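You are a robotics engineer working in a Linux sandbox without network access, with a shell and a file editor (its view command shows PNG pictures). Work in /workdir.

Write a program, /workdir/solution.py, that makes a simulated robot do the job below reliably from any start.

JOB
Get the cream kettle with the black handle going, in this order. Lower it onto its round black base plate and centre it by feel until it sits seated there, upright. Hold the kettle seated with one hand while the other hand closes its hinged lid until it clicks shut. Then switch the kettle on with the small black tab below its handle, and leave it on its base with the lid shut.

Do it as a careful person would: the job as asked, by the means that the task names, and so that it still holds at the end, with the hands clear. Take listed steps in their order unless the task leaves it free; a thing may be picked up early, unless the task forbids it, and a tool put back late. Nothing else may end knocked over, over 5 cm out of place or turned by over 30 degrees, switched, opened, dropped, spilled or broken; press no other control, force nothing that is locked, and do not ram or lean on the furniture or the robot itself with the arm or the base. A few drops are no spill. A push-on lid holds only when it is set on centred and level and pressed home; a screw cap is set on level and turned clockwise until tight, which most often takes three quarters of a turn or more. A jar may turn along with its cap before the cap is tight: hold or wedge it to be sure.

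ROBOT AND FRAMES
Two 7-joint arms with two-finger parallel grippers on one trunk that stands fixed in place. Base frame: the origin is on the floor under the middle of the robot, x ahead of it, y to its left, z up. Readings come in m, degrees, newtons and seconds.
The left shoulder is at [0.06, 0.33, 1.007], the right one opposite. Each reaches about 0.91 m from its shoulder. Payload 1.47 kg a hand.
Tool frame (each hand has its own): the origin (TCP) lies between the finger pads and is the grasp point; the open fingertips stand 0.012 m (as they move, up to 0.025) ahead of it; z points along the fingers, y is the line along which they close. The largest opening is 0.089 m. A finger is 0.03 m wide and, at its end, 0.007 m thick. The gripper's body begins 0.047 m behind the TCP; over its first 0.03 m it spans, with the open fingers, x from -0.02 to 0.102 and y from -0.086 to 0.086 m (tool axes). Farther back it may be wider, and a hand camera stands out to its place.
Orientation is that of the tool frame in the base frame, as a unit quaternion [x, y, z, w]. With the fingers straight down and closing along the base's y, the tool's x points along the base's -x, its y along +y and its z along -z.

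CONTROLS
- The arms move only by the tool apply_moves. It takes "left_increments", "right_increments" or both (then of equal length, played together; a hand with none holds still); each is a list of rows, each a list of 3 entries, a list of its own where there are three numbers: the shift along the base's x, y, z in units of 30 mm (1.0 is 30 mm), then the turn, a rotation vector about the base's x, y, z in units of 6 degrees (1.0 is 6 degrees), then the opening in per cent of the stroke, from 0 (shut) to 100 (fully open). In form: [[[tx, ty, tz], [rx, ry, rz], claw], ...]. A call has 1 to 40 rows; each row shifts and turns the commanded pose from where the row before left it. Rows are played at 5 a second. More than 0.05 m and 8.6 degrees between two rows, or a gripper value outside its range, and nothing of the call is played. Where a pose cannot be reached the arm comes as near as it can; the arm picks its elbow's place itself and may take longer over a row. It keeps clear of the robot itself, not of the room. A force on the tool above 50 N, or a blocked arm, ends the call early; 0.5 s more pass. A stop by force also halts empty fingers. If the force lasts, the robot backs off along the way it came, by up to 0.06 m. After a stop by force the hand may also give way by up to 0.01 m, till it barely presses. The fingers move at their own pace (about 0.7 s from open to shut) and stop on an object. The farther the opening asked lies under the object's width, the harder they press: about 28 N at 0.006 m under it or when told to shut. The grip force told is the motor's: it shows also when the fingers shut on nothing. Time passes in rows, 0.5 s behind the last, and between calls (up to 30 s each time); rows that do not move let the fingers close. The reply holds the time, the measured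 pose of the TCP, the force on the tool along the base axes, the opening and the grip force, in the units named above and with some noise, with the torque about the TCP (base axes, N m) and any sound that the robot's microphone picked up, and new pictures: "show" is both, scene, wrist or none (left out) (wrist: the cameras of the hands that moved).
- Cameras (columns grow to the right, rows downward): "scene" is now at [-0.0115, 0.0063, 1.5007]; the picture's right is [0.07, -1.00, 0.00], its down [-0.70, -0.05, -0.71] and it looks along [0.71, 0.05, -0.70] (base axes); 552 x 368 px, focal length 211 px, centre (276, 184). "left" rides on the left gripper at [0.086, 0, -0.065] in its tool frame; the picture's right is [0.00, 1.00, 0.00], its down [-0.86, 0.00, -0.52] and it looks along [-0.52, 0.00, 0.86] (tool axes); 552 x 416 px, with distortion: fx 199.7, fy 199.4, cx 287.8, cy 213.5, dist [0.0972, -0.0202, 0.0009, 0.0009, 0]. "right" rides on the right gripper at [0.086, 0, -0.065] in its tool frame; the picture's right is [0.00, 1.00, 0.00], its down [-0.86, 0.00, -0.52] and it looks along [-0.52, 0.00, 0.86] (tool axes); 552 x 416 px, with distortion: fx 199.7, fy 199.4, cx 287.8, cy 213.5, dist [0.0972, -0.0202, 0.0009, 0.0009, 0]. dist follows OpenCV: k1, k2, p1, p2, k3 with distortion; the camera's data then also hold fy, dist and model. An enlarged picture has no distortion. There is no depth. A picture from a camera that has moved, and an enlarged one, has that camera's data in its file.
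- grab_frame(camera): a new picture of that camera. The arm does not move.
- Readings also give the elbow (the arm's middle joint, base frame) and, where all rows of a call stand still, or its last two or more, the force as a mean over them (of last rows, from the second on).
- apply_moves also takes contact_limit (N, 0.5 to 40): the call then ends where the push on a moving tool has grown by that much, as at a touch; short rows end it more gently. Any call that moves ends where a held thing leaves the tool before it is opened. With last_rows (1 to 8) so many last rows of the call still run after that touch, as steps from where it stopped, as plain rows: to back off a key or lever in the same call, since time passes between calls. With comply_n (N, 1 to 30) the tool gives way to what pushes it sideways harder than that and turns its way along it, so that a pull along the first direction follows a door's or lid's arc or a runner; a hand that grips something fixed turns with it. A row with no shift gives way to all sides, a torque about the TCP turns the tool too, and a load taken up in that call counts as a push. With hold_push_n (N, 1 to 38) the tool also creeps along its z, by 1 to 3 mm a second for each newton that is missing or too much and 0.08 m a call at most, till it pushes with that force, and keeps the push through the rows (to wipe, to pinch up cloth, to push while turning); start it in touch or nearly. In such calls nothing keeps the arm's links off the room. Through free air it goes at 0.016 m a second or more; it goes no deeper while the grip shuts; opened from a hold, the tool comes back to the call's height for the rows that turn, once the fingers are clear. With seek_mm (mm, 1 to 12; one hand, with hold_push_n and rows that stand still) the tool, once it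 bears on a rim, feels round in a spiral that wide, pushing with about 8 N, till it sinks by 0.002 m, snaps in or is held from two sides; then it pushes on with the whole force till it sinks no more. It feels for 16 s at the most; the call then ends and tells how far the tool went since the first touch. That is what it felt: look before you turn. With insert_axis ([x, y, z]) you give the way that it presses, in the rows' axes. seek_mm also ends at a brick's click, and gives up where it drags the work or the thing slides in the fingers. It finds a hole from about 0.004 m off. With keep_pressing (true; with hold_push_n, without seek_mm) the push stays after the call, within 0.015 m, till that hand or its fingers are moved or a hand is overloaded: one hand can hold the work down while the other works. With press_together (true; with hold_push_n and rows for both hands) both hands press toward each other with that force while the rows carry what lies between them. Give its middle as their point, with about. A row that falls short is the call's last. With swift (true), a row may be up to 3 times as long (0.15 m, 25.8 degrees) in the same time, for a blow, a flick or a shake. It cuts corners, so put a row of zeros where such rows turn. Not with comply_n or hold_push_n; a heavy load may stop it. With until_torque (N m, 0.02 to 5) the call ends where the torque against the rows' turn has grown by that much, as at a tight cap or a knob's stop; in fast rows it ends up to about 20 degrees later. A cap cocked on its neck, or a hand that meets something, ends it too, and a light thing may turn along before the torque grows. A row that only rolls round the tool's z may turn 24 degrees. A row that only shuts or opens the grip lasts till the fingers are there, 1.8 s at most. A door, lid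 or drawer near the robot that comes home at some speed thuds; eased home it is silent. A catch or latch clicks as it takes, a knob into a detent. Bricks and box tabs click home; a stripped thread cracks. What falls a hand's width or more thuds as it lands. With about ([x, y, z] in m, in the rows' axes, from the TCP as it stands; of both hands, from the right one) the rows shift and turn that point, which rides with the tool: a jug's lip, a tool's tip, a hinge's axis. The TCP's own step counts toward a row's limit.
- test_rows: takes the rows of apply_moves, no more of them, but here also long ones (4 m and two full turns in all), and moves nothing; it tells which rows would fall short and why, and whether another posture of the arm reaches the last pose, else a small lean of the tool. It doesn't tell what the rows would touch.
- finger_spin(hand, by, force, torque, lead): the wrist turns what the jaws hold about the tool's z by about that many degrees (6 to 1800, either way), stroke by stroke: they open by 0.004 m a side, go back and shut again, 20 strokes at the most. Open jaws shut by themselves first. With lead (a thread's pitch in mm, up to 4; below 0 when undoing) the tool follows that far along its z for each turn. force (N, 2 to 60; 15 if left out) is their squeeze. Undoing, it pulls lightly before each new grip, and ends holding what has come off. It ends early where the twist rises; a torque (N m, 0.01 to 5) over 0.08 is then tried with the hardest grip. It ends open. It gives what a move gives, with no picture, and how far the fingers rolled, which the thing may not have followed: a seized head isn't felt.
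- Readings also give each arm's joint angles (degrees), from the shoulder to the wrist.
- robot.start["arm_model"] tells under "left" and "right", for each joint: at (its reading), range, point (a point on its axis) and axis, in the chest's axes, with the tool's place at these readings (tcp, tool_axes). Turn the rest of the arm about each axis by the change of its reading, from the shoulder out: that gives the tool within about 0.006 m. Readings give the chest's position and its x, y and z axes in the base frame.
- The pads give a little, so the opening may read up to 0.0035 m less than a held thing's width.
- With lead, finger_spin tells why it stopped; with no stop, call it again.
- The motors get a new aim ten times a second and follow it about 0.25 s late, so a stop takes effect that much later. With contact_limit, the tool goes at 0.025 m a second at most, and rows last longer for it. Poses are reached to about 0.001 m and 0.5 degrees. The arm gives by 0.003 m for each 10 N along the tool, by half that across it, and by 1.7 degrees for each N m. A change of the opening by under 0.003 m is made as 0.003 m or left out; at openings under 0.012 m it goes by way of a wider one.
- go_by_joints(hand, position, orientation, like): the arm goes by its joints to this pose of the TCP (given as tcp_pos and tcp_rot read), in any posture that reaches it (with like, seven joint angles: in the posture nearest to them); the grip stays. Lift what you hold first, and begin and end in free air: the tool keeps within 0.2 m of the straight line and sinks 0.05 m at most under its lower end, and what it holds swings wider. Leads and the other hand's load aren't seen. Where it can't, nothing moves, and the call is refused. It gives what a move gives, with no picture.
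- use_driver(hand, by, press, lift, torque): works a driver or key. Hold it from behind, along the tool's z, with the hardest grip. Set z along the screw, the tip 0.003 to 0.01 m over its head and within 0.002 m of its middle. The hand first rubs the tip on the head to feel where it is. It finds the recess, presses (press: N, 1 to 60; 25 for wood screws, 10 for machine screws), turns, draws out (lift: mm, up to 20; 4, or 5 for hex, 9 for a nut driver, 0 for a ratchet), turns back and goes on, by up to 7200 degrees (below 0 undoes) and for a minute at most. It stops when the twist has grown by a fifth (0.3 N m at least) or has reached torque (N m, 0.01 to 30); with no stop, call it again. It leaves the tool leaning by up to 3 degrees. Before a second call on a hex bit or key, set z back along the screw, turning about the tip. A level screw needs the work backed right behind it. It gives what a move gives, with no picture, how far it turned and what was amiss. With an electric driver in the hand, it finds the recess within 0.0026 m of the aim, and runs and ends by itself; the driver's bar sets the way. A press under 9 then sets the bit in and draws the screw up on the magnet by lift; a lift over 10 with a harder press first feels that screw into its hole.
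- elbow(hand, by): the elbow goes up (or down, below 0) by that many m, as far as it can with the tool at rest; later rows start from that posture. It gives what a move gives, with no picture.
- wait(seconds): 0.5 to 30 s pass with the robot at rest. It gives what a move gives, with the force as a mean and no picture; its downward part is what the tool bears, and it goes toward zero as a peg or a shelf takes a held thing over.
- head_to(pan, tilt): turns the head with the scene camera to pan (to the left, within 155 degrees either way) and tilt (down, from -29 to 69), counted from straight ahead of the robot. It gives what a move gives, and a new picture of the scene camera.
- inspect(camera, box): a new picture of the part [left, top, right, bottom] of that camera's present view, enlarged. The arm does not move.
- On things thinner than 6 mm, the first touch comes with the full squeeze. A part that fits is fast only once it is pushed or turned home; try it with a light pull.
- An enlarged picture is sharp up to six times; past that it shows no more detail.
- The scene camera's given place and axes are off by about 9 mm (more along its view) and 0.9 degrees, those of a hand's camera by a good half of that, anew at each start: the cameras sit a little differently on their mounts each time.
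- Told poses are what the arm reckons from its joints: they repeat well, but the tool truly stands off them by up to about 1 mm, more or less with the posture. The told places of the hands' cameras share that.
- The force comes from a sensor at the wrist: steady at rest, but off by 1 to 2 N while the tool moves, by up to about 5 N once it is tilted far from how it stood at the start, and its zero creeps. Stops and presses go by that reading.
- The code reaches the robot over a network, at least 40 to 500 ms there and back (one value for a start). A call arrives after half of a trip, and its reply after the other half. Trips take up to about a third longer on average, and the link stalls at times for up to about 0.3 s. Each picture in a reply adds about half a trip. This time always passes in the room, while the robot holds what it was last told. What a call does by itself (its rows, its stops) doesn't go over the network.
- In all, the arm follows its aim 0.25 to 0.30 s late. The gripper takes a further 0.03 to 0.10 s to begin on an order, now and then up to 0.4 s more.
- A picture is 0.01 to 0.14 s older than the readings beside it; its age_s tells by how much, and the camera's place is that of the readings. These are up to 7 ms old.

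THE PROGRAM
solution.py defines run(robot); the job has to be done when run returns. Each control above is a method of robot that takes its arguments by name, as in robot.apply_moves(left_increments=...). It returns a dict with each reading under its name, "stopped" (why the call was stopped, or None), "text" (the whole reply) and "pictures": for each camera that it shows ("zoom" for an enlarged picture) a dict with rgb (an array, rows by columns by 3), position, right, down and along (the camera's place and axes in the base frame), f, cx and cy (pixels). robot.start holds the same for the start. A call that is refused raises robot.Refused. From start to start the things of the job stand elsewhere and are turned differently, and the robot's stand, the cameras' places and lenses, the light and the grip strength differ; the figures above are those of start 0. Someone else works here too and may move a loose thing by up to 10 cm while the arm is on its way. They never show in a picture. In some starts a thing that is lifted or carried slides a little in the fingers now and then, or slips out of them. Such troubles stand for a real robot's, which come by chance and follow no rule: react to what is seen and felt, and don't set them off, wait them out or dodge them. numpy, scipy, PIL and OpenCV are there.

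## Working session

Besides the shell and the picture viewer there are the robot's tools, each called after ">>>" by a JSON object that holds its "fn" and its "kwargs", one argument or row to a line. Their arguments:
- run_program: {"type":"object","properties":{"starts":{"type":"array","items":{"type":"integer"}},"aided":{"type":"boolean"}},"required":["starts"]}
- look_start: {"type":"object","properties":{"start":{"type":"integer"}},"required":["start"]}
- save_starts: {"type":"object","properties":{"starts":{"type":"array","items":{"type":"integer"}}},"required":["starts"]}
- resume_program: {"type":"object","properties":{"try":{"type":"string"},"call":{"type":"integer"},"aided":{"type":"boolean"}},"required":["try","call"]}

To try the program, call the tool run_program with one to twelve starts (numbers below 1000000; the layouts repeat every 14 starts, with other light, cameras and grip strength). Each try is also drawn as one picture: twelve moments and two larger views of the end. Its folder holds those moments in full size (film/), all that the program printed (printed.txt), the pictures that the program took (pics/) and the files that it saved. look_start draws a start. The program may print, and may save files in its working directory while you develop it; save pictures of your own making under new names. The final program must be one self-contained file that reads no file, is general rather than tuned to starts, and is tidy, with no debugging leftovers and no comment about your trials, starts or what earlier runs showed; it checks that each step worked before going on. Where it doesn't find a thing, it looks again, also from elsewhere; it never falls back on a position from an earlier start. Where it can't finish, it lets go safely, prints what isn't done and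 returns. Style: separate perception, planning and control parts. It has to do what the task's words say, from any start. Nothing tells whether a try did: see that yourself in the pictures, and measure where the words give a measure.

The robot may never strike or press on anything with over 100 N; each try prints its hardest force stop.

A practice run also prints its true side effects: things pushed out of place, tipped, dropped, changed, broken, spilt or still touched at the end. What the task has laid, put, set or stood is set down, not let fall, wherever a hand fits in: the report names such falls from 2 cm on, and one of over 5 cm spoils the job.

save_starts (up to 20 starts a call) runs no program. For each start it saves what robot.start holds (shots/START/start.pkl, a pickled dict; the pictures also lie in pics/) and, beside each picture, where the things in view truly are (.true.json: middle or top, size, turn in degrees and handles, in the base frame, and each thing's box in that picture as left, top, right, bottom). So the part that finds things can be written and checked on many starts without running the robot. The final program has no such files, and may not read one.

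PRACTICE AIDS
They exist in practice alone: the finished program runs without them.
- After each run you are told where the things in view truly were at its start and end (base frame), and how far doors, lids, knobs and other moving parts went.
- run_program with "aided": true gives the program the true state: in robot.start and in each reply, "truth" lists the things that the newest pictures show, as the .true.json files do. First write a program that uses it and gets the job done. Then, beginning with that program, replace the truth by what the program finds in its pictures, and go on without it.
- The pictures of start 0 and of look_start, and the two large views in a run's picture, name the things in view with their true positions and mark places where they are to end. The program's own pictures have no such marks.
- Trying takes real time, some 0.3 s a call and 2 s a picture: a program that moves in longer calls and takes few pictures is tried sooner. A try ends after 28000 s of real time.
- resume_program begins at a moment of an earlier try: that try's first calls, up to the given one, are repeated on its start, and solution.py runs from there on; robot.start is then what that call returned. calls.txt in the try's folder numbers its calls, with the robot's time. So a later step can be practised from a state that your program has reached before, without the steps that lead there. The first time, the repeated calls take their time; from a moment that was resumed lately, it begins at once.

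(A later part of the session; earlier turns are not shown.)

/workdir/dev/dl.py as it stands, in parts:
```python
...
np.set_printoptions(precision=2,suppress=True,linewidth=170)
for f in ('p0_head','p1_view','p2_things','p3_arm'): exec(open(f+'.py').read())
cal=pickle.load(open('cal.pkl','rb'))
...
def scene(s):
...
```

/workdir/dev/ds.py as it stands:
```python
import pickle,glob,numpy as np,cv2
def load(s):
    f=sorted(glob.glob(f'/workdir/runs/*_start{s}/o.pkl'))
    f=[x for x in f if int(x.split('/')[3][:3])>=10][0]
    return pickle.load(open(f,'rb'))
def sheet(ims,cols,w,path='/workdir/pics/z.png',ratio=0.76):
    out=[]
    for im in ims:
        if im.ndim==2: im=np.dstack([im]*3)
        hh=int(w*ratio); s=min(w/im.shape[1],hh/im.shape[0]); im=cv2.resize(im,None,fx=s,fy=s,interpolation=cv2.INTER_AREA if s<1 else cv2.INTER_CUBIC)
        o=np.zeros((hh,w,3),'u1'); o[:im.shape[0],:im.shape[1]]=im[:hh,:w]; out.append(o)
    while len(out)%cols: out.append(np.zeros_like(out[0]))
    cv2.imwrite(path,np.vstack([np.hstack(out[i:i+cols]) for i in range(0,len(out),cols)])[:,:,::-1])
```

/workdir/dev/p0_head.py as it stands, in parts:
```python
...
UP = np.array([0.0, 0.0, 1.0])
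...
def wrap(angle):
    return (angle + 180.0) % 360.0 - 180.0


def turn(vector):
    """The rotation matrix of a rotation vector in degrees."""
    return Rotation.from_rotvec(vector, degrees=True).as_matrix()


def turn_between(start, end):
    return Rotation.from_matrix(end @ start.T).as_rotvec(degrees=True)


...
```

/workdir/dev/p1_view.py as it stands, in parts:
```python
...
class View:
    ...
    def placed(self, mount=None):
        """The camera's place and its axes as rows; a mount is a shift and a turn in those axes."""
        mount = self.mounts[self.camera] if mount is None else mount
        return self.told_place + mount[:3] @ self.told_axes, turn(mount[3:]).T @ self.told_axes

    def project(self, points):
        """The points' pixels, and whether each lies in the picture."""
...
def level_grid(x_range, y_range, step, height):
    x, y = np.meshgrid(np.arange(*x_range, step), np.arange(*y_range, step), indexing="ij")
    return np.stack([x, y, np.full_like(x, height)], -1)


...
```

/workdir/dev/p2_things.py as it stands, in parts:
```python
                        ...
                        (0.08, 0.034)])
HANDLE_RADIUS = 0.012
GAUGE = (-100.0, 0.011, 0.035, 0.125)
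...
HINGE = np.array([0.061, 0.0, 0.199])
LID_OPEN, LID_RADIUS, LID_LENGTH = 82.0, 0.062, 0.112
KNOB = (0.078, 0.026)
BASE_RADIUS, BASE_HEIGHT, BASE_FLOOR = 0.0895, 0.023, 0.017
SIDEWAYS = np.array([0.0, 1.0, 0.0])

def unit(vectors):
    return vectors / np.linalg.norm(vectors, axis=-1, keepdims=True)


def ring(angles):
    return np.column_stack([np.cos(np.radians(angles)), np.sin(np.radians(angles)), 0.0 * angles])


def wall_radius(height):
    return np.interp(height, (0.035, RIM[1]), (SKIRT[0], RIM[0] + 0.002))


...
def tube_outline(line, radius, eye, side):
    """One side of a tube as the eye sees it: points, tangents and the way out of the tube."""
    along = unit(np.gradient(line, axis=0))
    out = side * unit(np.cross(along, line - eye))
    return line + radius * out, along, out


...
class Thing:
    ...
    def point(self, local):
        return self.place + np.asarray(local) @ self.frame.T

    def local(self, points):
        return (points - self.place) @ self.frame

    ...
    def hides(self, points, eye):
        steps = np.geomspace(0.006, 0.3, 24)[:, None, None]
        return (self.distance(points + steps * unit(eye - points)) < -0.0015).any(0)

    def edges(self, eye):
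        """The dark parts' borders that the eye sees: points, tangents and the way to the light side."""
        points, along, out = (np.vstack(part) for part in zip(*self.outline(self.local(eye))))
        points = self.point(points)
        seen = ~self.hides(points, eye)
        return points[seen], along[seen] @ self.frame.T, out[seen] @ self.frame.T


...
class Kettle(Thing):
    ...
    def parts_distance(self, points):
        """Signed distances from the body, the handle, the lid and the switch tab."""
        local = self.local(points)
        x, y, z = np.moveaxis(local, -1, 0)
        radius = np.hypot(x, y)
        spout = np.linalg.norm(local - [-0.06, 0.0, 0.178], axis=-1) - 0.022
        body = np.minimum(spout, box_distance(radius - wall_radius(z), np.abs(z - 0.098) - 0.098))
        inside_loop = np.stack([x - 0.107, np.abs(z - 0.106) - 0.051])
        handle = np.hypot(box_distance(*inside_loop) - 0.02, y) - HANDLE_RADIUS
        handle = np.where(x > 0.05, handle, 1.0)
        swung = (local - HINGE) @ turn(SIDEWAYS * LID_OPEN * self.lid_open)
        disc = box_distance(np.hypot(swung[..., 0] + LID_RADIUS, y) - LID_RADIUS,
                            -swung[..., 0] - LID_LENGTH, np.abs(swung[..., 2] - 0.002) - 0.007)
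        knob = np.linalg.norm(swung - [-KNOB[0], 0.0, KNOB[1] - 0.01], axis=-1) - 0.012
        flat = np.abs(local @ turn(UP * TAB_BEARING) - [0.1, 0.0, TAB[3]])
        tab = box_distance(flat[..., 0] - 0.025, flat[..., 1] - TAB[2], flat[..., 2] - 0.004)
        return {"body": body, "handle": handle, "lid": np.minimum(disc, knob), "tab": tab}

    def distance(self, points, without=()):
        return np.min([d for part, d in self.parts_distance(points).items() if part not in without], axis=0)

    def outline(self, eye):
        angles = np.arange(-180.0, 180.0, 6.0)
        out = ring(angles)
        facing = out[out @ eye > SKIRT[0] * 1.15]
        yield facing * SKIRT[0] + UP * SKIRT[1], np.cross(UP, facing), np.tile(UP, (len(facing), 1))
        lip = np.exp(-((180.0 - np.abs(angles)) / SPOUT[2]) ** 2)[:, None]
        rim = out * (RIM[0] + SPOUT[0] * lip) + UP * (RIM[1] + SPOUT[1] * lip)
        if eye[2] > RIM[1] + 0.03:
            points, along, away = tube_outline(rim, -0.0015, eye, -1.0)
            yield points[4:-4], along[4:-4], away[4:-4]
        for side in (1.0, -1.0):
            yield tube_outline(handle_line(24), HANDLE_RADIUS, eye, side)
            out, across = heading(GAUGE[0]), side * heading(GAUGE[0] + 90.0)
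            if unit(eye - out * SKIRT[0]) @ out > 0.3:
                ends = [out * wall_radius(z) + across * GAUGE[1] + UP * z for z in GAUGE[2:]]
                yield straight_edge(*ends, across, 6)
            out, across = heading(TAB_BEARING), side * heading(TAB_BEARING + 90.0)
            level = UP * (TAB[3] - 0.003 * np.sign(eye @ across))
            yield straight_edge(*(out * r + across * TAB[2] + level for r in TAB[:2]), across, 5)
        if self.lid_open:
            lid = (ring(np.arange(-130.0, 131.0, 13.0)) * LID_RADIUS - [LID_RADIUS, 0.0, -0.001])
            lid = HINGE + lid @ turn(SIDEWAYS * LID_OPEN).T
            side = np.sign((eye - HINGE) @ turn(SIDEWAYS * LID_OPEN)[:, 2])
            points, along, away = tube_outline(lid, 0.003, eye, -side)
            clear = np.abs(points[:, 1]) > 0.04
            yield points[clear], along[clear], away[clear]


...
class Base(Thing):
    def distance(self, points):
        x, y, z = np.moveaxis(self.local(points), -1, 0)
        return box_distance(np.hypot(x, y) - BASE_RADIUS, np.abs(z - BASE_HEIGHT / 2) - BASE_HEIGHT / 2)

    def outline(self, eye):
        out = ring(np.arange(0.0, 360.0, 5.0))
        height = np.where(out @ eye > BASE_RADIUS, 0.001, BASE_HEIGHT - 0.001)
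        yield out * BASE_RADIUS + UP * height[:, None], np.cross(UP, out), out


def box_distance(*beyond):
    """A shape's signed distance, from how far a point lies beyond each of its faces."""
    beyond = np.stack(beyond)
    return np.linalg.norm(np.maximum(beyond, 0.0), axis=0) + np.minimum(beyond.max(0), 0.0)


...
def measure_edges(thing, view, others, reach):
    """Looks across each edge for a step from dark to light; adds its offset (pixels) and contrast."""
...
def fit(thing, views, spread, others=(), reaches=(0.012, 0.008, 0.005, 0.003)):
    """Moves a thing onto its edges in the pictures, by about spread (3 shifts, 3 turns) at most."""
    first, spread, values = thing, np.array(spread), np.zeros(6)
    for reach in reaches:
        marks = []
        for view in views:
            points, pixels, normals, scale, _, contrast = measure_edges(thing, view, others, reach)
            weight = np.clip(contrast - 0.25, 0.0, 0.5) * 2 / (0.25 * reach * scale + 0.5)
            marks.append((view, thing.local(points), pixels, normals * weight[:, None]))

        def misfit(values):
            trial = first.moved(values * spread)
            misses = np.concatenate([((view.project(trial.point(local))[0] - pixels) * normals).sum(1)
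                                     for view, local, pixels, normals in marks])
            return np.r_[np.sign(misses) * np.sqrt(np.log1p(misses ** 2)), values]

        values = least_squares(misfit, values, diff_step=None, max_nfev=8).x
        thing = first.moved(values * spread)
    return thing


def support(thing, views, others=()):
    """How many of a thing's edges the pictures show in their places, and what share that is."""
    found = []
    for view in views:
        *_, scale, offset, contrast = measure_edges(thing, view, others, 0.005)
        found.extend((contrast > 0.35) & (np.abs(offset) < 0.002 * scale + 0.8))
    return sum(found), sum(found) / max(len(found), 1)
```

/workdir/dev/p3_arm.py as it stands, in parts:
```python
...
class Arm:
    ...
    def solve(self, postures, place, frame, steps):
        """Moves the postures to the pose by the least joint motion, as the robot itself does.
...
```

View /workdir/pics/z.png

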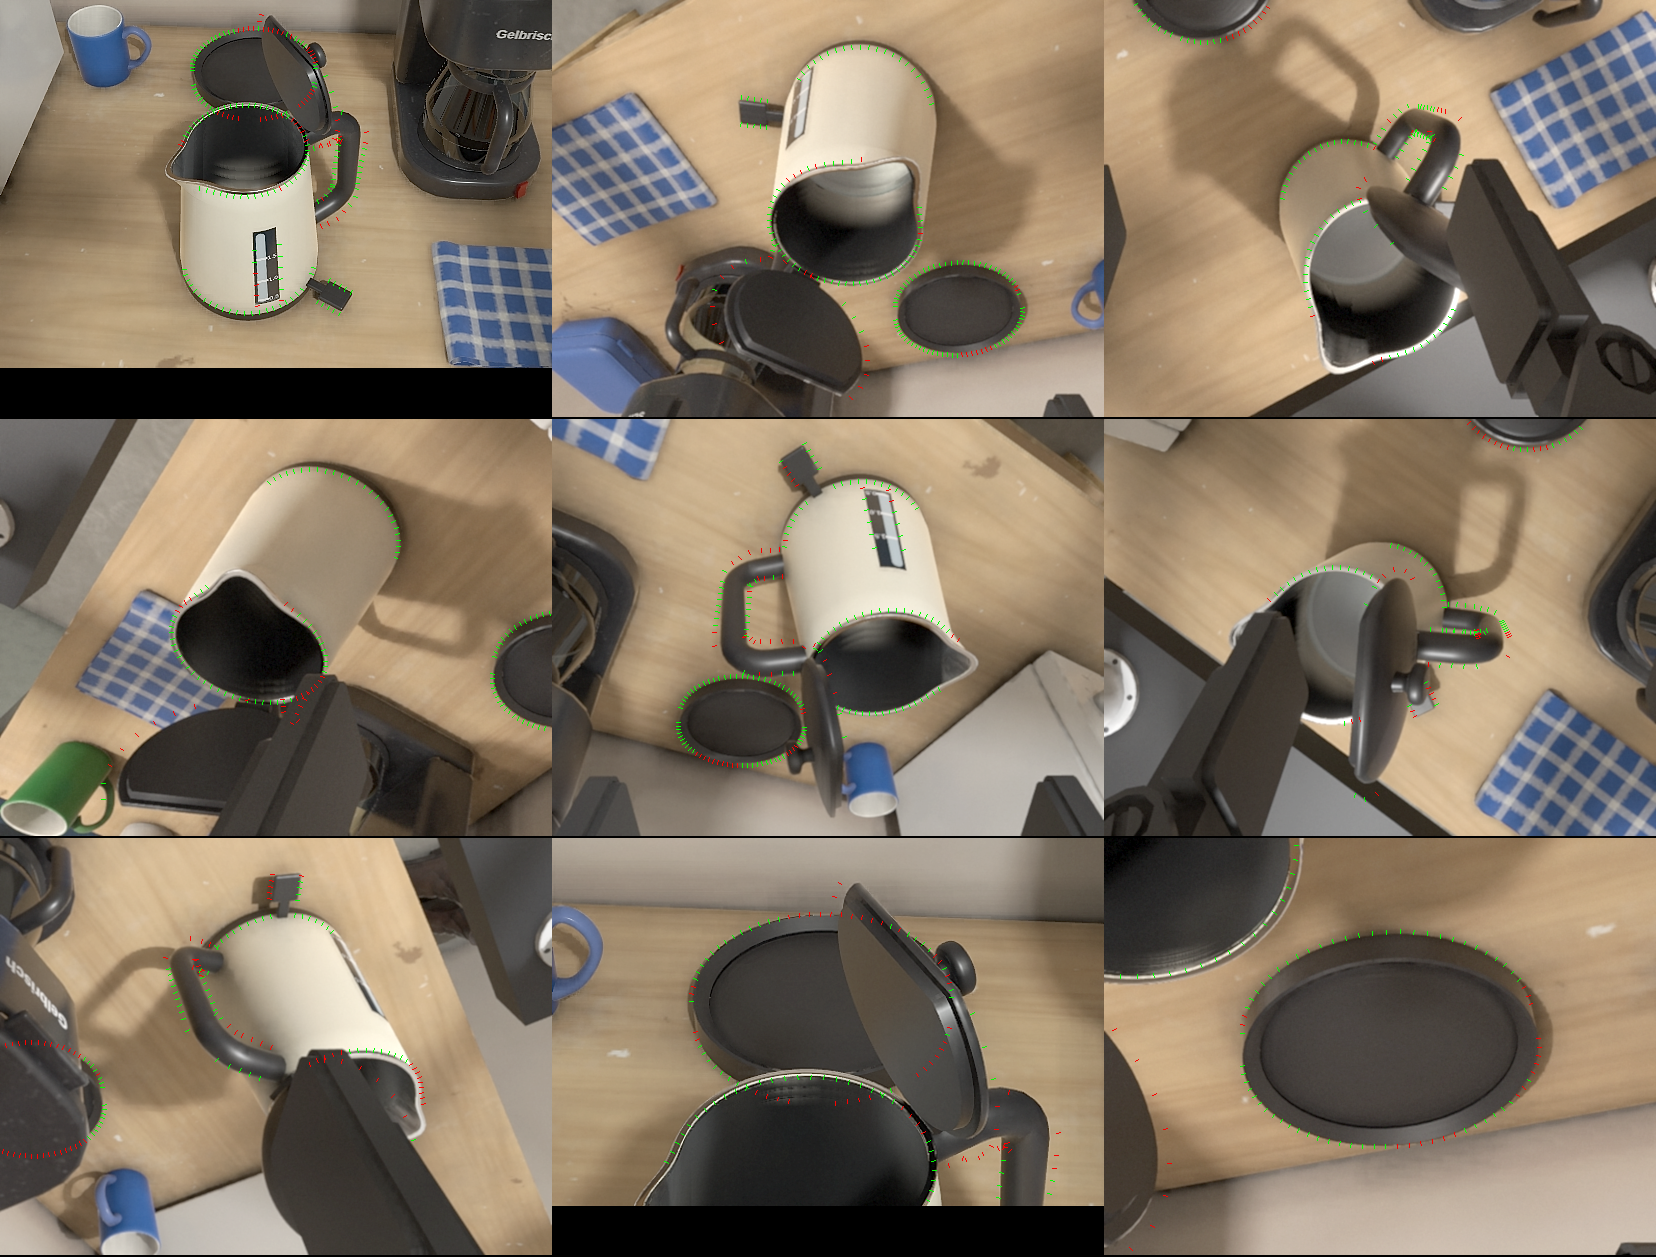

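```bash
cd /workdir/dev; python3 - <<'E'
s=open('p2_things.py').read()
s=s.replace("steps = np.geomspace(0.006, 0.3, 24)[:, None, None]","steps = np.r_[0.006, 0.01, 0.015:0.6:0.0125][:, None, None]")
s=s.replace("LID_OPEN, LID_RADIUS, LID_LENGTH = 82.0, 0.062, 0.112","LID_OPEN, LID_MIDDLE, LID_RADIUS, LID_LENGTH = 82.0, 0.061, 0.06, 0.11")
s=s.replace("np.hypot(swung[..., 0] + LID_RADIUS, y)","np.hypot(swung[..., 0] + LID_MIDDLE, y)")
s=s.replace("lid = (ring(np.arange(-130.0, 131.0, 13.0)) * LID_RADIUS - [LID_RADIUS, 0.0, -0.001])","lid = ring(np.arange(-130.0, 131.0, 13.0)) * (LID_RADIUS - 0.004) - [LID_MIDDLE, 0.0, -LID_Z]")
s=s.replace("tube_outline(lid, 0.003, eye, -side)","tube_outline(lid, 0.004, eye, -side)")
s=s.replace("KNOB = ","LID_Z = 0.001\nKNOB = ")
s=s.replace("HANDLE_RADIUS = 0.012","HANDLE_RADIUS = 0.011")
open('p2_things.py','w').write(s)
E
cat > t8.py <<'E'
exec(open('dl.py').read())
from scipy.spatial import cKDTree
G=globals()
names=['SKIRT','RIM','SPOUT','HANDLE_LINE','HANDLE_RADIUS','GAUGE','TAB_BEARING','TAB','LID_MIDDLE','LID_RADIUS','LID_Z','BASE_RADIUS','BASE_HEIGHT']
shapes=[np.shape(G[n]) for n in names]
x0=np.concatenate([np.ravel(G[n]) for n in names]).astype(float)
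sc=np.where(np.abs(x0)>1,2.0,0.002)
def setp(x):
    i=0
    for n,s in zip(names,shapes):
        k=int(np.prod(s)); G[n]=x[i:i+k].reshape(s) if s else x[i]; i+=k
S=[]
for s in (0,1,3,8,9,11):
    V,K,B,h=scene(s); S.append([[v for v in V if 'kettle' in v.kind],[v for v in V if 'base' in v.kind],K,B,K,B])
def raw(t,v):
    eye,axes=v.placed(); p,a,o=(np.vstack(q) for q in zip(*t.outline(t.local(eye)))); p=t.point(p); a=a@t.frame.T; o=o@t.frame.T
    px=v.project(p)[0]; n=unit((v.project(p+1e-3*a)[0]-px)[:,::-1]*[1,-1]+1e-9); n*=np.sign(((v.project(p+1e-3*o)[0]-px)*n).sum(1))[:,None]
    return p,px,n
x=x0.copy()
for it,reach in enumerate((0.006,0.005,0.004,0.003,0.003)):
    setp(x); M=[]
    for e in S:
        e[2]=fit(e[4],e[0],[.02,.02,0.002,0.2,0.2,10]); e[3]=fit(e[5],e[1],[.02,.02,0.002,0,0,0],[e[2]])
        for t,vs,o in ((e[2],e[0],[]),(e[3],e[1],[e[2]])):
            for v in vs:
                p,px,n,k,off,con=measure_edges(t,v,o,reach); ok=con>0.4
                M.append((t,v,p[ok],px[ok],k[ok]))
    def res(z):
        setp(x0+z*sc); out=[]
        for t,v,p,px,k in M:
            P,Q,N=raw(t,v); i=cKDTree(P).query(p)[1]; out.append(((Q[i]-px)*N[i]).sum(1)/k/0.001)
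        return np.r_[np.concatenate(out),2*z]
    z=(x-x0)/sc
    for _ in range(2):
        r=res(z); J=np.array([(res(z+0.05*e)-r)/0.05 for e in np.eye(len(z))]).T; bad=np.abs(J).max(1)>8; w=1/(1+r**2)*~bad; w[-len(z):]=1
        z=z-np.linalg.solve(J.T@(J*w[:,None]),J.T@(w*r))
    x=x0+z*sc; print(it,np.median(np.abs(r)))
setp(x)
for n in names: print(n,np.round(G[n],4).tolist())
for e in S:
    k=fit(e[4],e[0],[.02,.02,.02,3,3,10]); b=fit(e[5],e[1],[.02,.02,.02,0,0,0],[k]); K,B=e[4:]
    print((k.place-K.place)*1000,turn_between(K.frame,k.frame),np.round(support(k,e[0])[1],2),'base',(b.place-B.place)*1000,np.round(support(b,e[1],[k])[1],2))
E
time python3 t8.py
```

```text
0 0.7544335013722521
1 0.6444993086846664
2 0.5929631957122024
3 0.5491835615696613
4 0.5402243959973362
SKIRT [0.0788, 0.0173]
RIM [0.0579, 0.1949]
SPOUT [0.0215, 0.0033, 16.8289]
HANDLE_LINE [[0.0731, 0.1795], [0.1067, 0.1798], [0.1227, 0.157], [0.1263, 0.0593], [0.1052, 0.0433], [0.0806, 0.0381]]
HANDLE_RADIUS 0.0109
GAUGE [-101.4981, 0.0123, 0.035, 0.125]
TAB_BEARING -60.0402
TAB [0.098, 0.125, 0.0114, 0.0227]
LID_MIDDLE 0.0619
LID_RADIUS 0.0586
LID_Z 0.0
BASE_RADIUS 0.0903
BASE_HEIGHT 0.0228
[-1.33  0.93 -1.87] [ 0.06 -0.21 -0.47] 0.8 base [-0.47  0.02 -1.52] 0.65
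[ 0.52  0.61 -1.52] [-0.01 -0.06 -0.59] 0.79 base [-0.32  2.34 -1.36] 0.73
[-1.57  1.52  0.64] [0.13 0.01 0.16] 0.82 base [-0.55  0.88  1.  ] 0.68
[-0.44  0.78 -2.44] [-0.13  0.04 -0.25] 0.84 base [ 0.79  0.43 -2.42] 0.67
[ 1.24 -0.79 -2.32] [ 0.08 -0.09  0.32] 0.82 base [ 2.34 -0.21 -1.91] 0.52
[ 1.21 -1.21 -1.  ] [-0.18 -0.16  0.15] 0.83 base [ 1.22 -0.89  0.62] 0.73
real	0m29.756s
user	0m30.553s
sys	0m0.399s
```

```bash
cd /workdir/dev; python3 - <<'E'
s=open('p2_things.py').read()
a=s.index("SKIRT = "); b=s.index("SIDEWAYS = ")
s=s[:a]+'''SKIRT = (0.0788, 0.0173)
RIM = (0.0579, 0.1949)
SPOUT = (0.0215, 0.0033, 17.0)
HANDLE_LINE = np.array([(0.073, 0.1795), (0.104, 0.179), (0.116, 0.173), (0.1227, 0.157), (0.1263, 0.065),
                        (0.12, 0.05), (0.106, 0.043), (0.081, 0.038)])
HANDLE_RADIUS = 0.0109
GAUGE = (-101.5, 0.0123, 0.035, 0.125)
TAB_BEARING = -60.0
TAB = (0.098, 0.125, 0.0114, 0.0227)
HINGE = np.array([0.061, 0.0, 0.199])
LID_OPEN, LID_MIDDLE, LID_RADIUS, LID_LENGTH = 82.0, 0.062, 0.0586, 0.11
LID_Z = 0.0
KNOB = (0.078, 0.026)
BASE_RADIUS, BASE_HEIGHT, BASE_FLOOR = 0.0903, 0.0228, 0.017
BASE_LOW = (0.0903, 0.001)
'''+s[b:]
s=s.replace('''        height = np.where(out @ eye > BASE_RADIUS, 0.001, BASE_HEIGHT - 0.001)
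        yield out * BASE_RADIUS + UP * height[:, None], np.cross(UP, out), out''','''        near = (out @ eye > BASE_RADIUS)[:, None]
        yield np.where(near, out * BASE_LOW[0] + UP * BASE_LOW[1], out * BASE_RADIUS + UP * (BASE_HEIGHT-0.001)), np.cross(UP, out), out''')
open('p2_things.py','w').write(s)
E
sed -i "s/'BASE_HEIGHT'\]/'BASE_HEIGHT','BASE_LOW']/" t8.py; python3 t8.py
```

```text
0 0.6015386722735231
1 0.5838216532257827
2 0.5472778333928564
3 0.5197616213088677
4 0.5202546469741917
SKIRT [0.0788, 0.0171]
RIM [0.0577, 0.1949]
SPOUT [0.0215, 0.0036, 16.701]
HANDLE_LINE [[0.0733, 0.1795], [0.1034, 0.1802], [0.1145, 0.1719], [0.1218, 0.1571], [0.1267, 0.0669], [0.1185, 0.0513], [0.1054, 0.0445], [0.0806, 0.0382]]
HANDLE_RADIUS 0.0109
GAUGE [-101.5342, 0.0123, 0.035, 0.125]
TAB_BEARING -60.0164
TAB [0.098, 0.125, 0.0113, 0.0225]
LID_MIDDLE 0.062
LID_RADIUS 0.0586
LID_Z -0.0003
BASE_RADIUS 0.0906
BASE_HEIGHT 0.0225
BASE_LOW [0.0902, 0.0006]
[-1.16  0.95 -1.75] [ 0.09 -0.31 -0.51] 0.8 base [-0.23  0.09 -1.54] 0.65
[ 0.56  0.62 -1.38] [ 0.   -0.07 -0.59] 0.8 base [-0.12  2.29 -1.35] 0.72
[-1.64  1.49  0.81] [0.11 0.07 0.16] 0.81 base [-0.33  0.98  0.86] 0.68
[-0.4   0.74 -2.3 ] [-0.18  0.   -0.24] 0.84 base [ 0.93  0.56 -2.43] 0.69
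[ 1.23 -0.82 -2.19] [ 0.06 -0.09  0.28] 0.83 base [ 2.66 -0.12 -2.02] 0.53
[ 1.23 -1.27 -0.83] [-0.21 -0.19  0.16] 0.83 base [ 1.45 -0.79  0.59] 0.73
```

```bash
cd /workdir/dev; python3 - <<'E'
s=open('p2_things.py').read()
a=s.index("SKIRT = "); b=s.index("SIDEWAYS = ")
s=s[:a]+'''SKIRT_RADIUS, SKIRT_HEIGHT = 0.0788, 0.0171
RIM_RADIUS, RIM_HEIGHT = 0.0577, 0.195
SPOUT_REACH, SPOUT_RISE, SPOUT_WIDTH = 0.0215, 0.0036, 16.7
HANDLE_LINE = np.array([(0.0733, 0.1795), (0.1034, 0.1802), (0.1145, 0.1719), (0.1218, 0.1571),
                        (0.1267, 0.0669), (0.1185, 0.0513), (0.1054, 0.0445), (0.0806, 0.0382)])
HANDLE_RADIUS = 0.011
GAUGE_BEARING, GAUGE_HALF_WIDTH, GAUGE_SPAN = -101.5, 0.0123, (0.035, 0.125)
TAB_BEARING, TAB_HALF_WIDTH, TAB_SPAN, TAB_HEIGHT = -60.0, 0.0113, (0.098, 0.125), 0.0225
HINGE = np.array([0.061, 0.0, 0.199])
LID_OPEN, LID_MIDDLE, LID_RADIUS, LID_LENGTH = 82.0, 0.062, 0.0586, 0.11
KNOB_ALONG, KNOB_ABOVE = 0.078, 0.026
BASE_RADIUS, BASE_HEIGHT, BASE_FLOOR = 0.0903, 0.022, 0.017
'''+s[b:]
for x,y in (("SKIRT[0]","SKIRT_RADIUS"),("SKIRT[1]","SKIRT_HEIGHT"),("RIM[0]","RIM_RADIUS"),("RIM[1]","RIM_HEIGHT"),("SPOUT[0]","SPOUT_REACH"),("SPOUT[1]","SPOUT_RISE"),("SPOUT[2]","SPOUT_WIDTH"),
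  ("GAUGE[0]","GAUGE_BEARING"),("GAUGE[1]","GAUGE_HALF_WIDTH"),("GAUGE[2:]","GAUGE_SPAN"),("TAB[2]","TAB_HALF_WIDTH"),("TAB[3]","TAB_HEIGHT"),("TAB[:2]","TAB_SPAN"),("KNOB[0]","KNOB_ALONG"),("KNOB[1]","KNOB_ABOVE"),
  ("[LID_MIDDLE, 0.0, -LID_Z]","[LID_MIDDLE, 0.0, 0.0]"),("RIM_RADIUS + 0.002","RIM_RADIUS + 0.004"),(", diff_step=None",""),
  ('''        yield np.where(near, out * BASE_LOW[0] + UP * BASE_LOW[1], out * BASE_RADIUS + UP * (BASE_HEIGHT-0.001)), np.cross(UP, out), out''','''        yield out * BASE_RADIUS + UP * np.where(near, 0.0007, BASE_HEIGHT), np.cross(UP, out), out'''),
  ('''        inside_loop = np.stack([x - 0.107, np.abs(z - 0.106) - 0.051])
        handle = np.hypot(box_distance(*inside_loop) - 0.02, y) - HANDLE_RADIUS
''','''        handle = np.hypot(box_distance(x - 0.102, np.abs(z - 0.111) - 0.046) - 0.022, y) - HANDLE_RADIUS
''')):
    assert x in s,x
    s=s.replace(x,y)
s+='''

def contrast_at(thing, views, shifts, others):
    """For each shift of a thing, the mean step from dark to light across its edges."""
    total, count = np.zeros(len(shifts)), 1e-6
    for view in views:
        eye = view.placed()[0]
        points, _, out = (part[::2] for part in thing.edges(eye))
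        seen = np.ones(len(points), bool)
        for blocker in (*others, *view.blockers):
            seen &= ~blocker.hides(points, eye)
        dark, light = (view.at(view.light, shifts[:, None] + (points + step * out)[seen])
                       for step in (-0.007, 0.007))
        total += (np.clip(light - dark, -0.3, 0.9) * (dark * light > 0)).sum(1)
        count += len(points)
    return total / count


def search(thing, views, x_range, y_range, others=()):
    """The likeliest poses of an upright thing in that area, from whole pictures."""
    step, tile = 0.0125, 12
    grid = level_grid(x_range, y_range, step, thing.place[2])
    scores = np.zeros(grid.shape[:2])
    for row in range(0, grid.shape[0], tile):
        for column in range(0, grid.shape[1], tile):
            part = grid[row:row + tile, column:column + tile]
            middle = part.mean((0, 1))
            score = contrast_at(replace(thing, place=middle), views, part.reshape(-1, 3) - middle, others)
            scores[row:row + tile, column:column + tile] = score.reshape(part.shape[:2])
    peaks = scores == ndimage.maximum_filter(scores, 5)
    shifts = level_grid((-0.012, 0.013), (-0.012, 0.013), 0.006, 0.0).reshape(-1, 3)
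    found = []
    for place in grid[peaks][np.argsort(-scores[peaks])[:4]]:
        for yaw in range(0, 360, 8) if isinstance(thing, Kettle) else [0]:
            turned = replace(thing, place=place, frame=turn(UP * yaw))
            score = contrast_at(turned, views, shifts, others)
            found.append((score.max(), replace(turned, place=place + shifts[score.argmax()])))
    return [thing for _, thing in sorted(found, key=lambda item: -item[0])[:4]]
'''
open('p2_things.py','w').write(s)
E
cat > t9.py <<'E'
exec(open('dl.py').read())
for s in (0,1,3,8,9,11):
    V,K,B,h=scene(s); W=[v for v in V if '_' not in v.kind]
    for name,vs in (('all',W[3:]),('S',W[3:4]),('S+C',W[3:5])):
        t=time.time()
        c=search(Kettle(UP*h),vs,(0.3,0.95),(-0.75,0.75)); t1=time.time()-t
        c=[fit(k,vs,[.02,.02,.002,0.1,0.1,10]) for k in c]; sup=[support(k,vs) for k in c]; k=c[np.argmax([x[0] for x in sup])]
        c=search(Base(UP*h),vs,(0.3,0.95),(-0.75,0.75),[k]); c=[fit(b,vs,[.02,.02,.002,0,0,0],[k]) for b in c]; sb=[support(b,vs,[k]) for b in c]; b=c[np.argmax([x[0] for x in sb])]
        print(s,name,(k.place-K.place)*1000,round(wrap(k.yaw-K.yaw),1),np.array(sup)[:,1],'base',(b.place-B.place)*1000,np.array(sb)[:,1],round(t1,1),round(time.time()-t,1))
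E
python3 t9.py
```

```text
0 all [-1.52  0.95 -1.68] -0.6 [0.84 0.84 0.49 0.47] base [ 2.01  0.5  -2.94] [0.8  0.37 0.26 0.35] 3.9 5.7
0 S [-0.39 -0.14 -2.84] -0.6 [0.85 0.85 0.47 0.45] base [ 0.11  2.07 -1.72] [0.51 1.   0.4  0.33] 0.6 0.9
0 S+C [ 0.77  0.67 -4.2 ] -0.5 [0.84 0.84 0.4  0.4 ] base [ 1.66  0.95 -2.38] [0.97 0.49 0.35 0.3 ] 1.1 1.7
1 all [ 0.25  0.59 -2.35] -0.5 [0.81 0.81 0.81 0.82] base [ 0.79  1.33 -3.23] [0.84 0.38 0.26 0.26] 4.0 5.8
1 S [ 0.98 -0.18 -3.  ] 0.1 [0.84 0.84 0.69 0.84] base [ 3.41 -0.37 -4.53] [1.   0.54 0.46 0.25] 0.6 0.9
1 S+C [ 1.37 -0.48 -3.07] 0.2 [0.87 0.87 0.68 0.87] base [ 3.63 -1.12 -3.81] [1.   0.59 0.41 0.35] 1.1 1.7
3 all [-1.43  0.91  0.05] 0.3 [0.86 0.86 0.86 0.54] base [1.13 1.92 0.05] [0.74 0.39 0.33 0.23] 3.8 5.7
3 S [-0.91  0.52 -1.04] -0.3 [0.79 0.79 0.79 0.79] base [ 4.24  2.4  -2.46] [0.93 0.57 0.54 0.  ] 0.6 0.9
3 S+C [-0.04  0.38 -1.51] 0.3 [0.85 0.69 0.84 0.85] base [ 2.3   1.61 -1.42] [0.94 0.52 0.32 0.38] 1.1 1.7
8 all [ 0.01  0.82 -2.94] -0.4 [0.85 0.85 0.85 0.85] base [ 2.28  0.16 -2.99] [0.83 0.38 0.27 0.22] 4.0 5.9
8 S [-0.47  0.22 -2.9 ] -0.5 [0.9  0.9  0.73 0.69] base [ 2.23  0.36 -2.83] [0.89 0.42 0.43 0.35] 0.6 0.9
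8 S+C [ 0.51  0.82 -3.62] -0.8 [0.9 0.9 0.9 0.6] base [ 1.33  0.19 -2.21] [0.88 0.44 0.35 0.52] 1.2 1.8
9 all [ 1.3  -1.16 -2.76] 0.3 [0.82 0.82 0.83 0.82] base [ 5.55  0.43 -3.17] [0.72 0.38 0.18 0.2 ] 4.0 5.9
9 S [ 1.66 -1.28 -3.34] 0.5 [0.85 0.69 0.85 0.69] base [-136.4  -298.51    0.05] [0.54 0.82 0.31 0.28] 0.6 0.9
9 S+C [ 1.84 -1.27 -3.72] 0.4 [0.86 0.86 0.66 0.64] base [ 6.32 -0.63 -4.43] [0.88 0.54 0.29 0.31] 1.3 1.9
11 all [ 1.19 -0.85 -1.62] 0.1 [0.84 0.84 0.84 0.84] base [ 2.95 -0.12 -0.49] [0.88 0.39 0.26 0.24] 4.1 6.1
11 S [ 1.02 -0.06 -1.69] -0.5 [0.87 0.87 0.65 0.63] base [ 4.27 -1.35 -1.37] [1.   0.53 0.46 0.32] 0.6 1.0
11 S+C [ 0.91 -0.92 -2.03] -0.5 [0.89 0.89 0.72 0.89] base [ 4.48 -1.13 -1.62] [0.96 0.52 0.38 0.28] 1.2 1.8
```

```bash
cd /workdir/dev; cat > p2b_map.py <<'E'


# ======================================================================================
# Perception: what else stands on the counter
# ======================================================================================

CELL = 0.01
MAP_X, MAP_Y = (-0.4, 1.2), (-1.0, 1.0)
TALLEST = 0.36


def flat_cells(views, height):
    """Where several pairs of pictures show the same pattern at the counter's level, as on a cloth."""
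    grid = level_grid(MAP_X, MAP_Y, CELL / 3, height + 0.004)

    def blur(layer):
        return cv2.blur(layer, (13, 13))

    maps = [view.at(view.light, grid).astype(np.float32) for view in views]
    maps = [(m - blur(m)) * (blur(np.float32(m > 0)) > 0.99) for m in maps]
    power = [blur(m * m) + 0.003 for m in maps]
    votes = sum(blur(maps[a] * maps[b]) > 0.65 * np.sqrt(power[a] * power[b])
                for a in range(len(views)) for b in range(a)
                if np.linalg.norm(views[a].told_place - views[b].told_place) > 0.15)
    return votes[::3, ::3] >= 3


def obstacle_heights(views, height, known):
    """How high things may stand on each cell: a ray that ends on bare counter has met nothing."""
    grid = level_grid(MAP_X, MAP_Y, CELL, height)
    woods = np.array([view.at(view.wood(), grid) > 0.5 for view in views])
    labels, _ = ndimage.label(ndimage.binary_opening(woods.sum(0) >= 4, iterations=2))
    sizes = np.bincount(labels.ravel())
    sizes[0] = 0
    outline = cv2.boxPoints(cv2.minAreaRect(np.argwhere(sizes[labels] > 0.2 * sizes.max())[:, ::-1].copy()))
    counter = cv2.fillConvexPoly(np.zeros(labels.shape, np.uint8), outline.round().astype(np.int32), 1) > 0
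    bare = counter & (woods.sum(0) >= 2)
    flat = ndimage.binary_closing(bare | flat_cells(views, height), iterations=2)
    flat = ndimage.binary_erosion(flat, iterations=3, border_value=1)
    levels = np.arange(0.005, TALLEST + 0.1, CELL)
    empty = np.zeros((*labels.shape, len(levels)), bool)
    for view, wood in zip(views, woods & bare):
        eye = view.placed()[0]
        for index, level in enumerate(levels[levels < eye[2] - height - 0.05]):
            ends = eye[:2] + (grid[..., :2] - eye[:2]) / (1.0 - level / (eye[2] - height))
            cells = np.moveaxis((ends - grid[0, 0, :2]) / CELL, -1, 0)
            empty[..., index] |= ndimage.map_coordinates(wood, cells, order=0)
    open_above = empty & (ndimage.uniform_filter1d(empty.astype(float), 9, origin=-4) > 0.7)
    heights = np.where(open_above.any(2), np.minimum(open_above.argmax(2) * CELL, TALLEST), TALLEST)
    heights = np.where(flat, np.minimum(heights, 0.012), heights)
    for thing in known:
        heights[np.min([thing.distance(grid + UP * z) for z in (0.02, 0.17, 0.3)], axis=0) < 0.02] = 0.0
    heights = ndimage.grey_opening(np.where(counter, heights, 0.0), 3)
    before = ~np.maximum.accumulate(counter, axis=0) & (counter.any(0) | (grid[..., 0] < 0.25))
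    return np.where(counter | before, heights, np.inf)
E
sed -i "s/'p2_things',/'p2_things','p2b_map',/" dl.py
cat > t10.py <<'E'
exec(open('dl.py').read())
ims=[]; maps={}
for s in (0,1,3,8,9,11):
    V,K,B,h=scene(s); W=[v for v in V if '_' not in v.kind]; t=time.time()
    H=obstacle_heights(W,h,[K,B]); print(time.time()-t); maps[s]=H
    im=cv2.applyColorMap((np.sqrt(np.clip(H,0,0.4)/0.4)*255).astype('u1'),cv2.COLORMAP_TURBO)[:,:,::-1]
    im=cv2.resize(im,None,fx=4,fy=4,interpolation=cv2.INTER_NEAREST).copy()
    def px(p): return (int((p[1]+1)*400+2),int((p[0]+.4)*400+2))
    cv2.circle(im,px(K.place),31,(255,255,255),1); cv2.line(im,px(K.place),px(K.point([.14,0,0])),(255,255,255)); cv2.circle(im,px(B.place),36,(255,255,255),1)
    ims.append(im[240:600][::-1,::-1])
pickle.dump(maps,open('maps.pkl','wb'))
sheet(ims,2,800,ratio=0.46)
E
python3 t10.py
```

```text
0.9303977489471436
0.8868429660797119
0.8894989490509033
0.8725171089172363
0.8957705497741699
0.8954694271087646
```

View /workdir/pics/z.png

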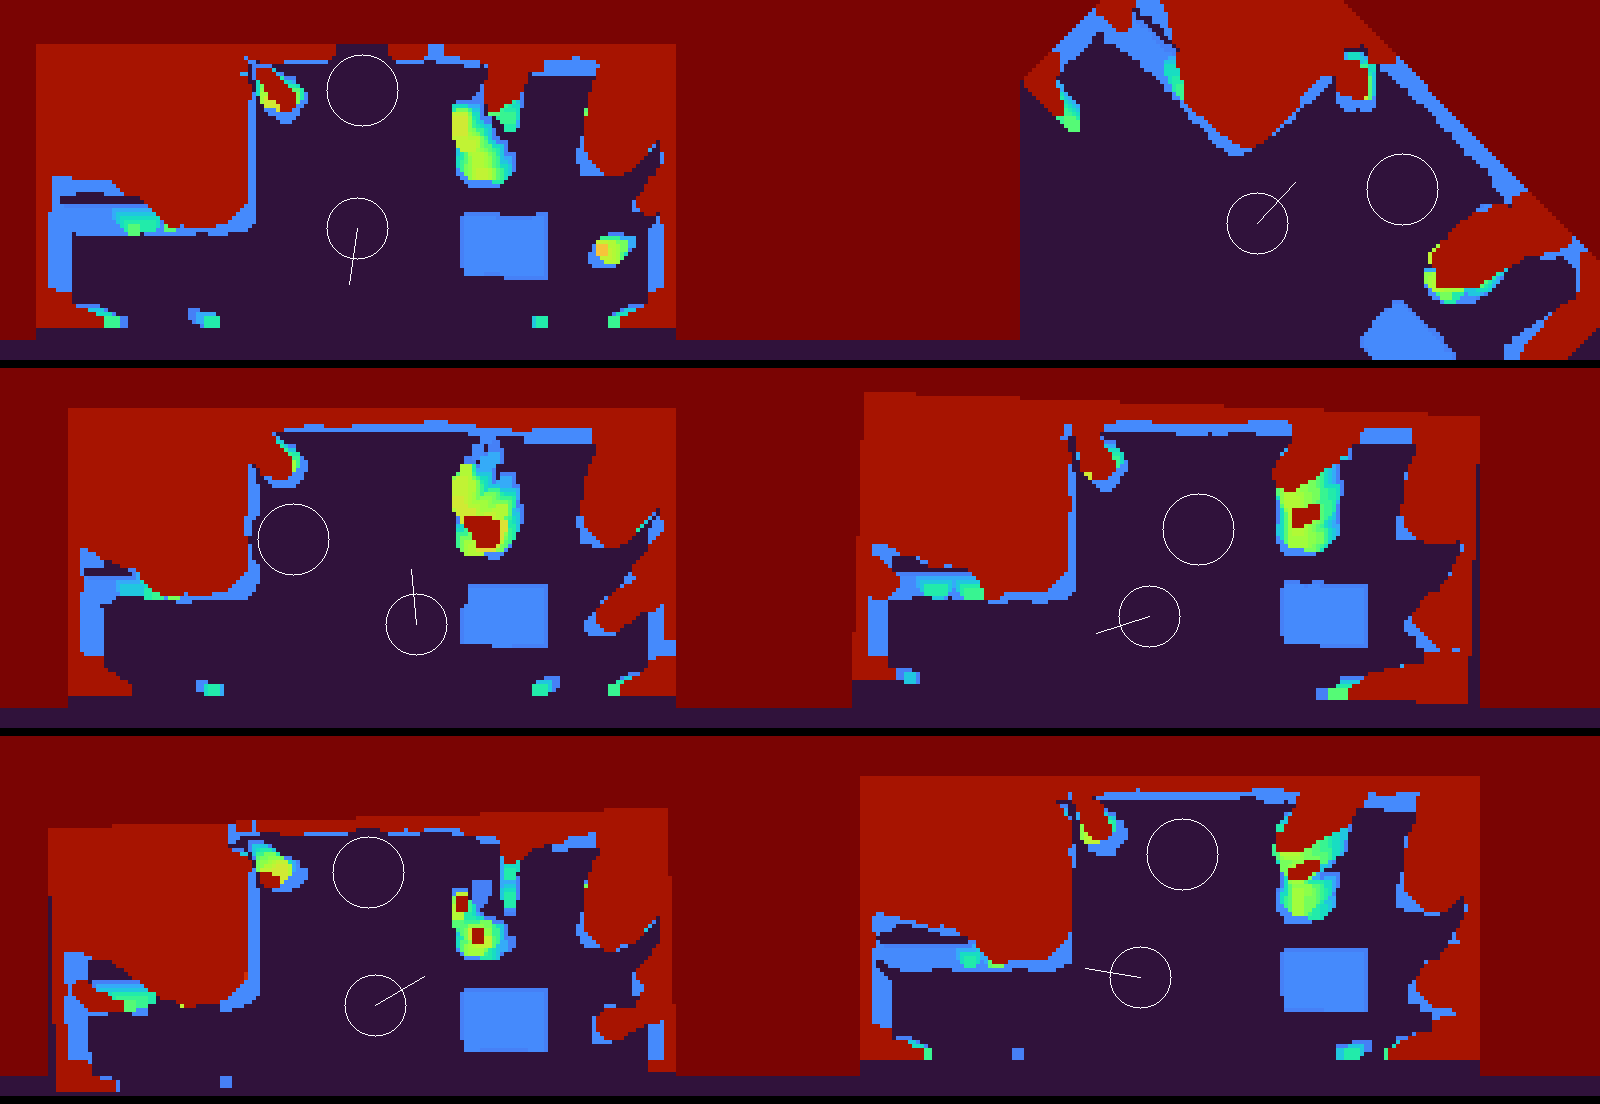

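```bash
cd /workdir/dev; cat > t11.py <<'E'
exec(open('dl.py').read())
ims=[]
V,K,B,h=scene(int(sys.argv[1])); W=[v for v in V if '_' not in v.kind]
for v in W:
    im=(255*(v.rgb/255.)**0.7).astype('u1').copy(); m=v.wood()>0
    im[m&~ndimage.binary_erosion(m)]=(0,255,0); im[m]=im[m]*np.array([0.8,1,0.8]); ims.append(im)
sheet(ims,4,480)
E
python3 t11.py 9
```

```text
(no output)
```

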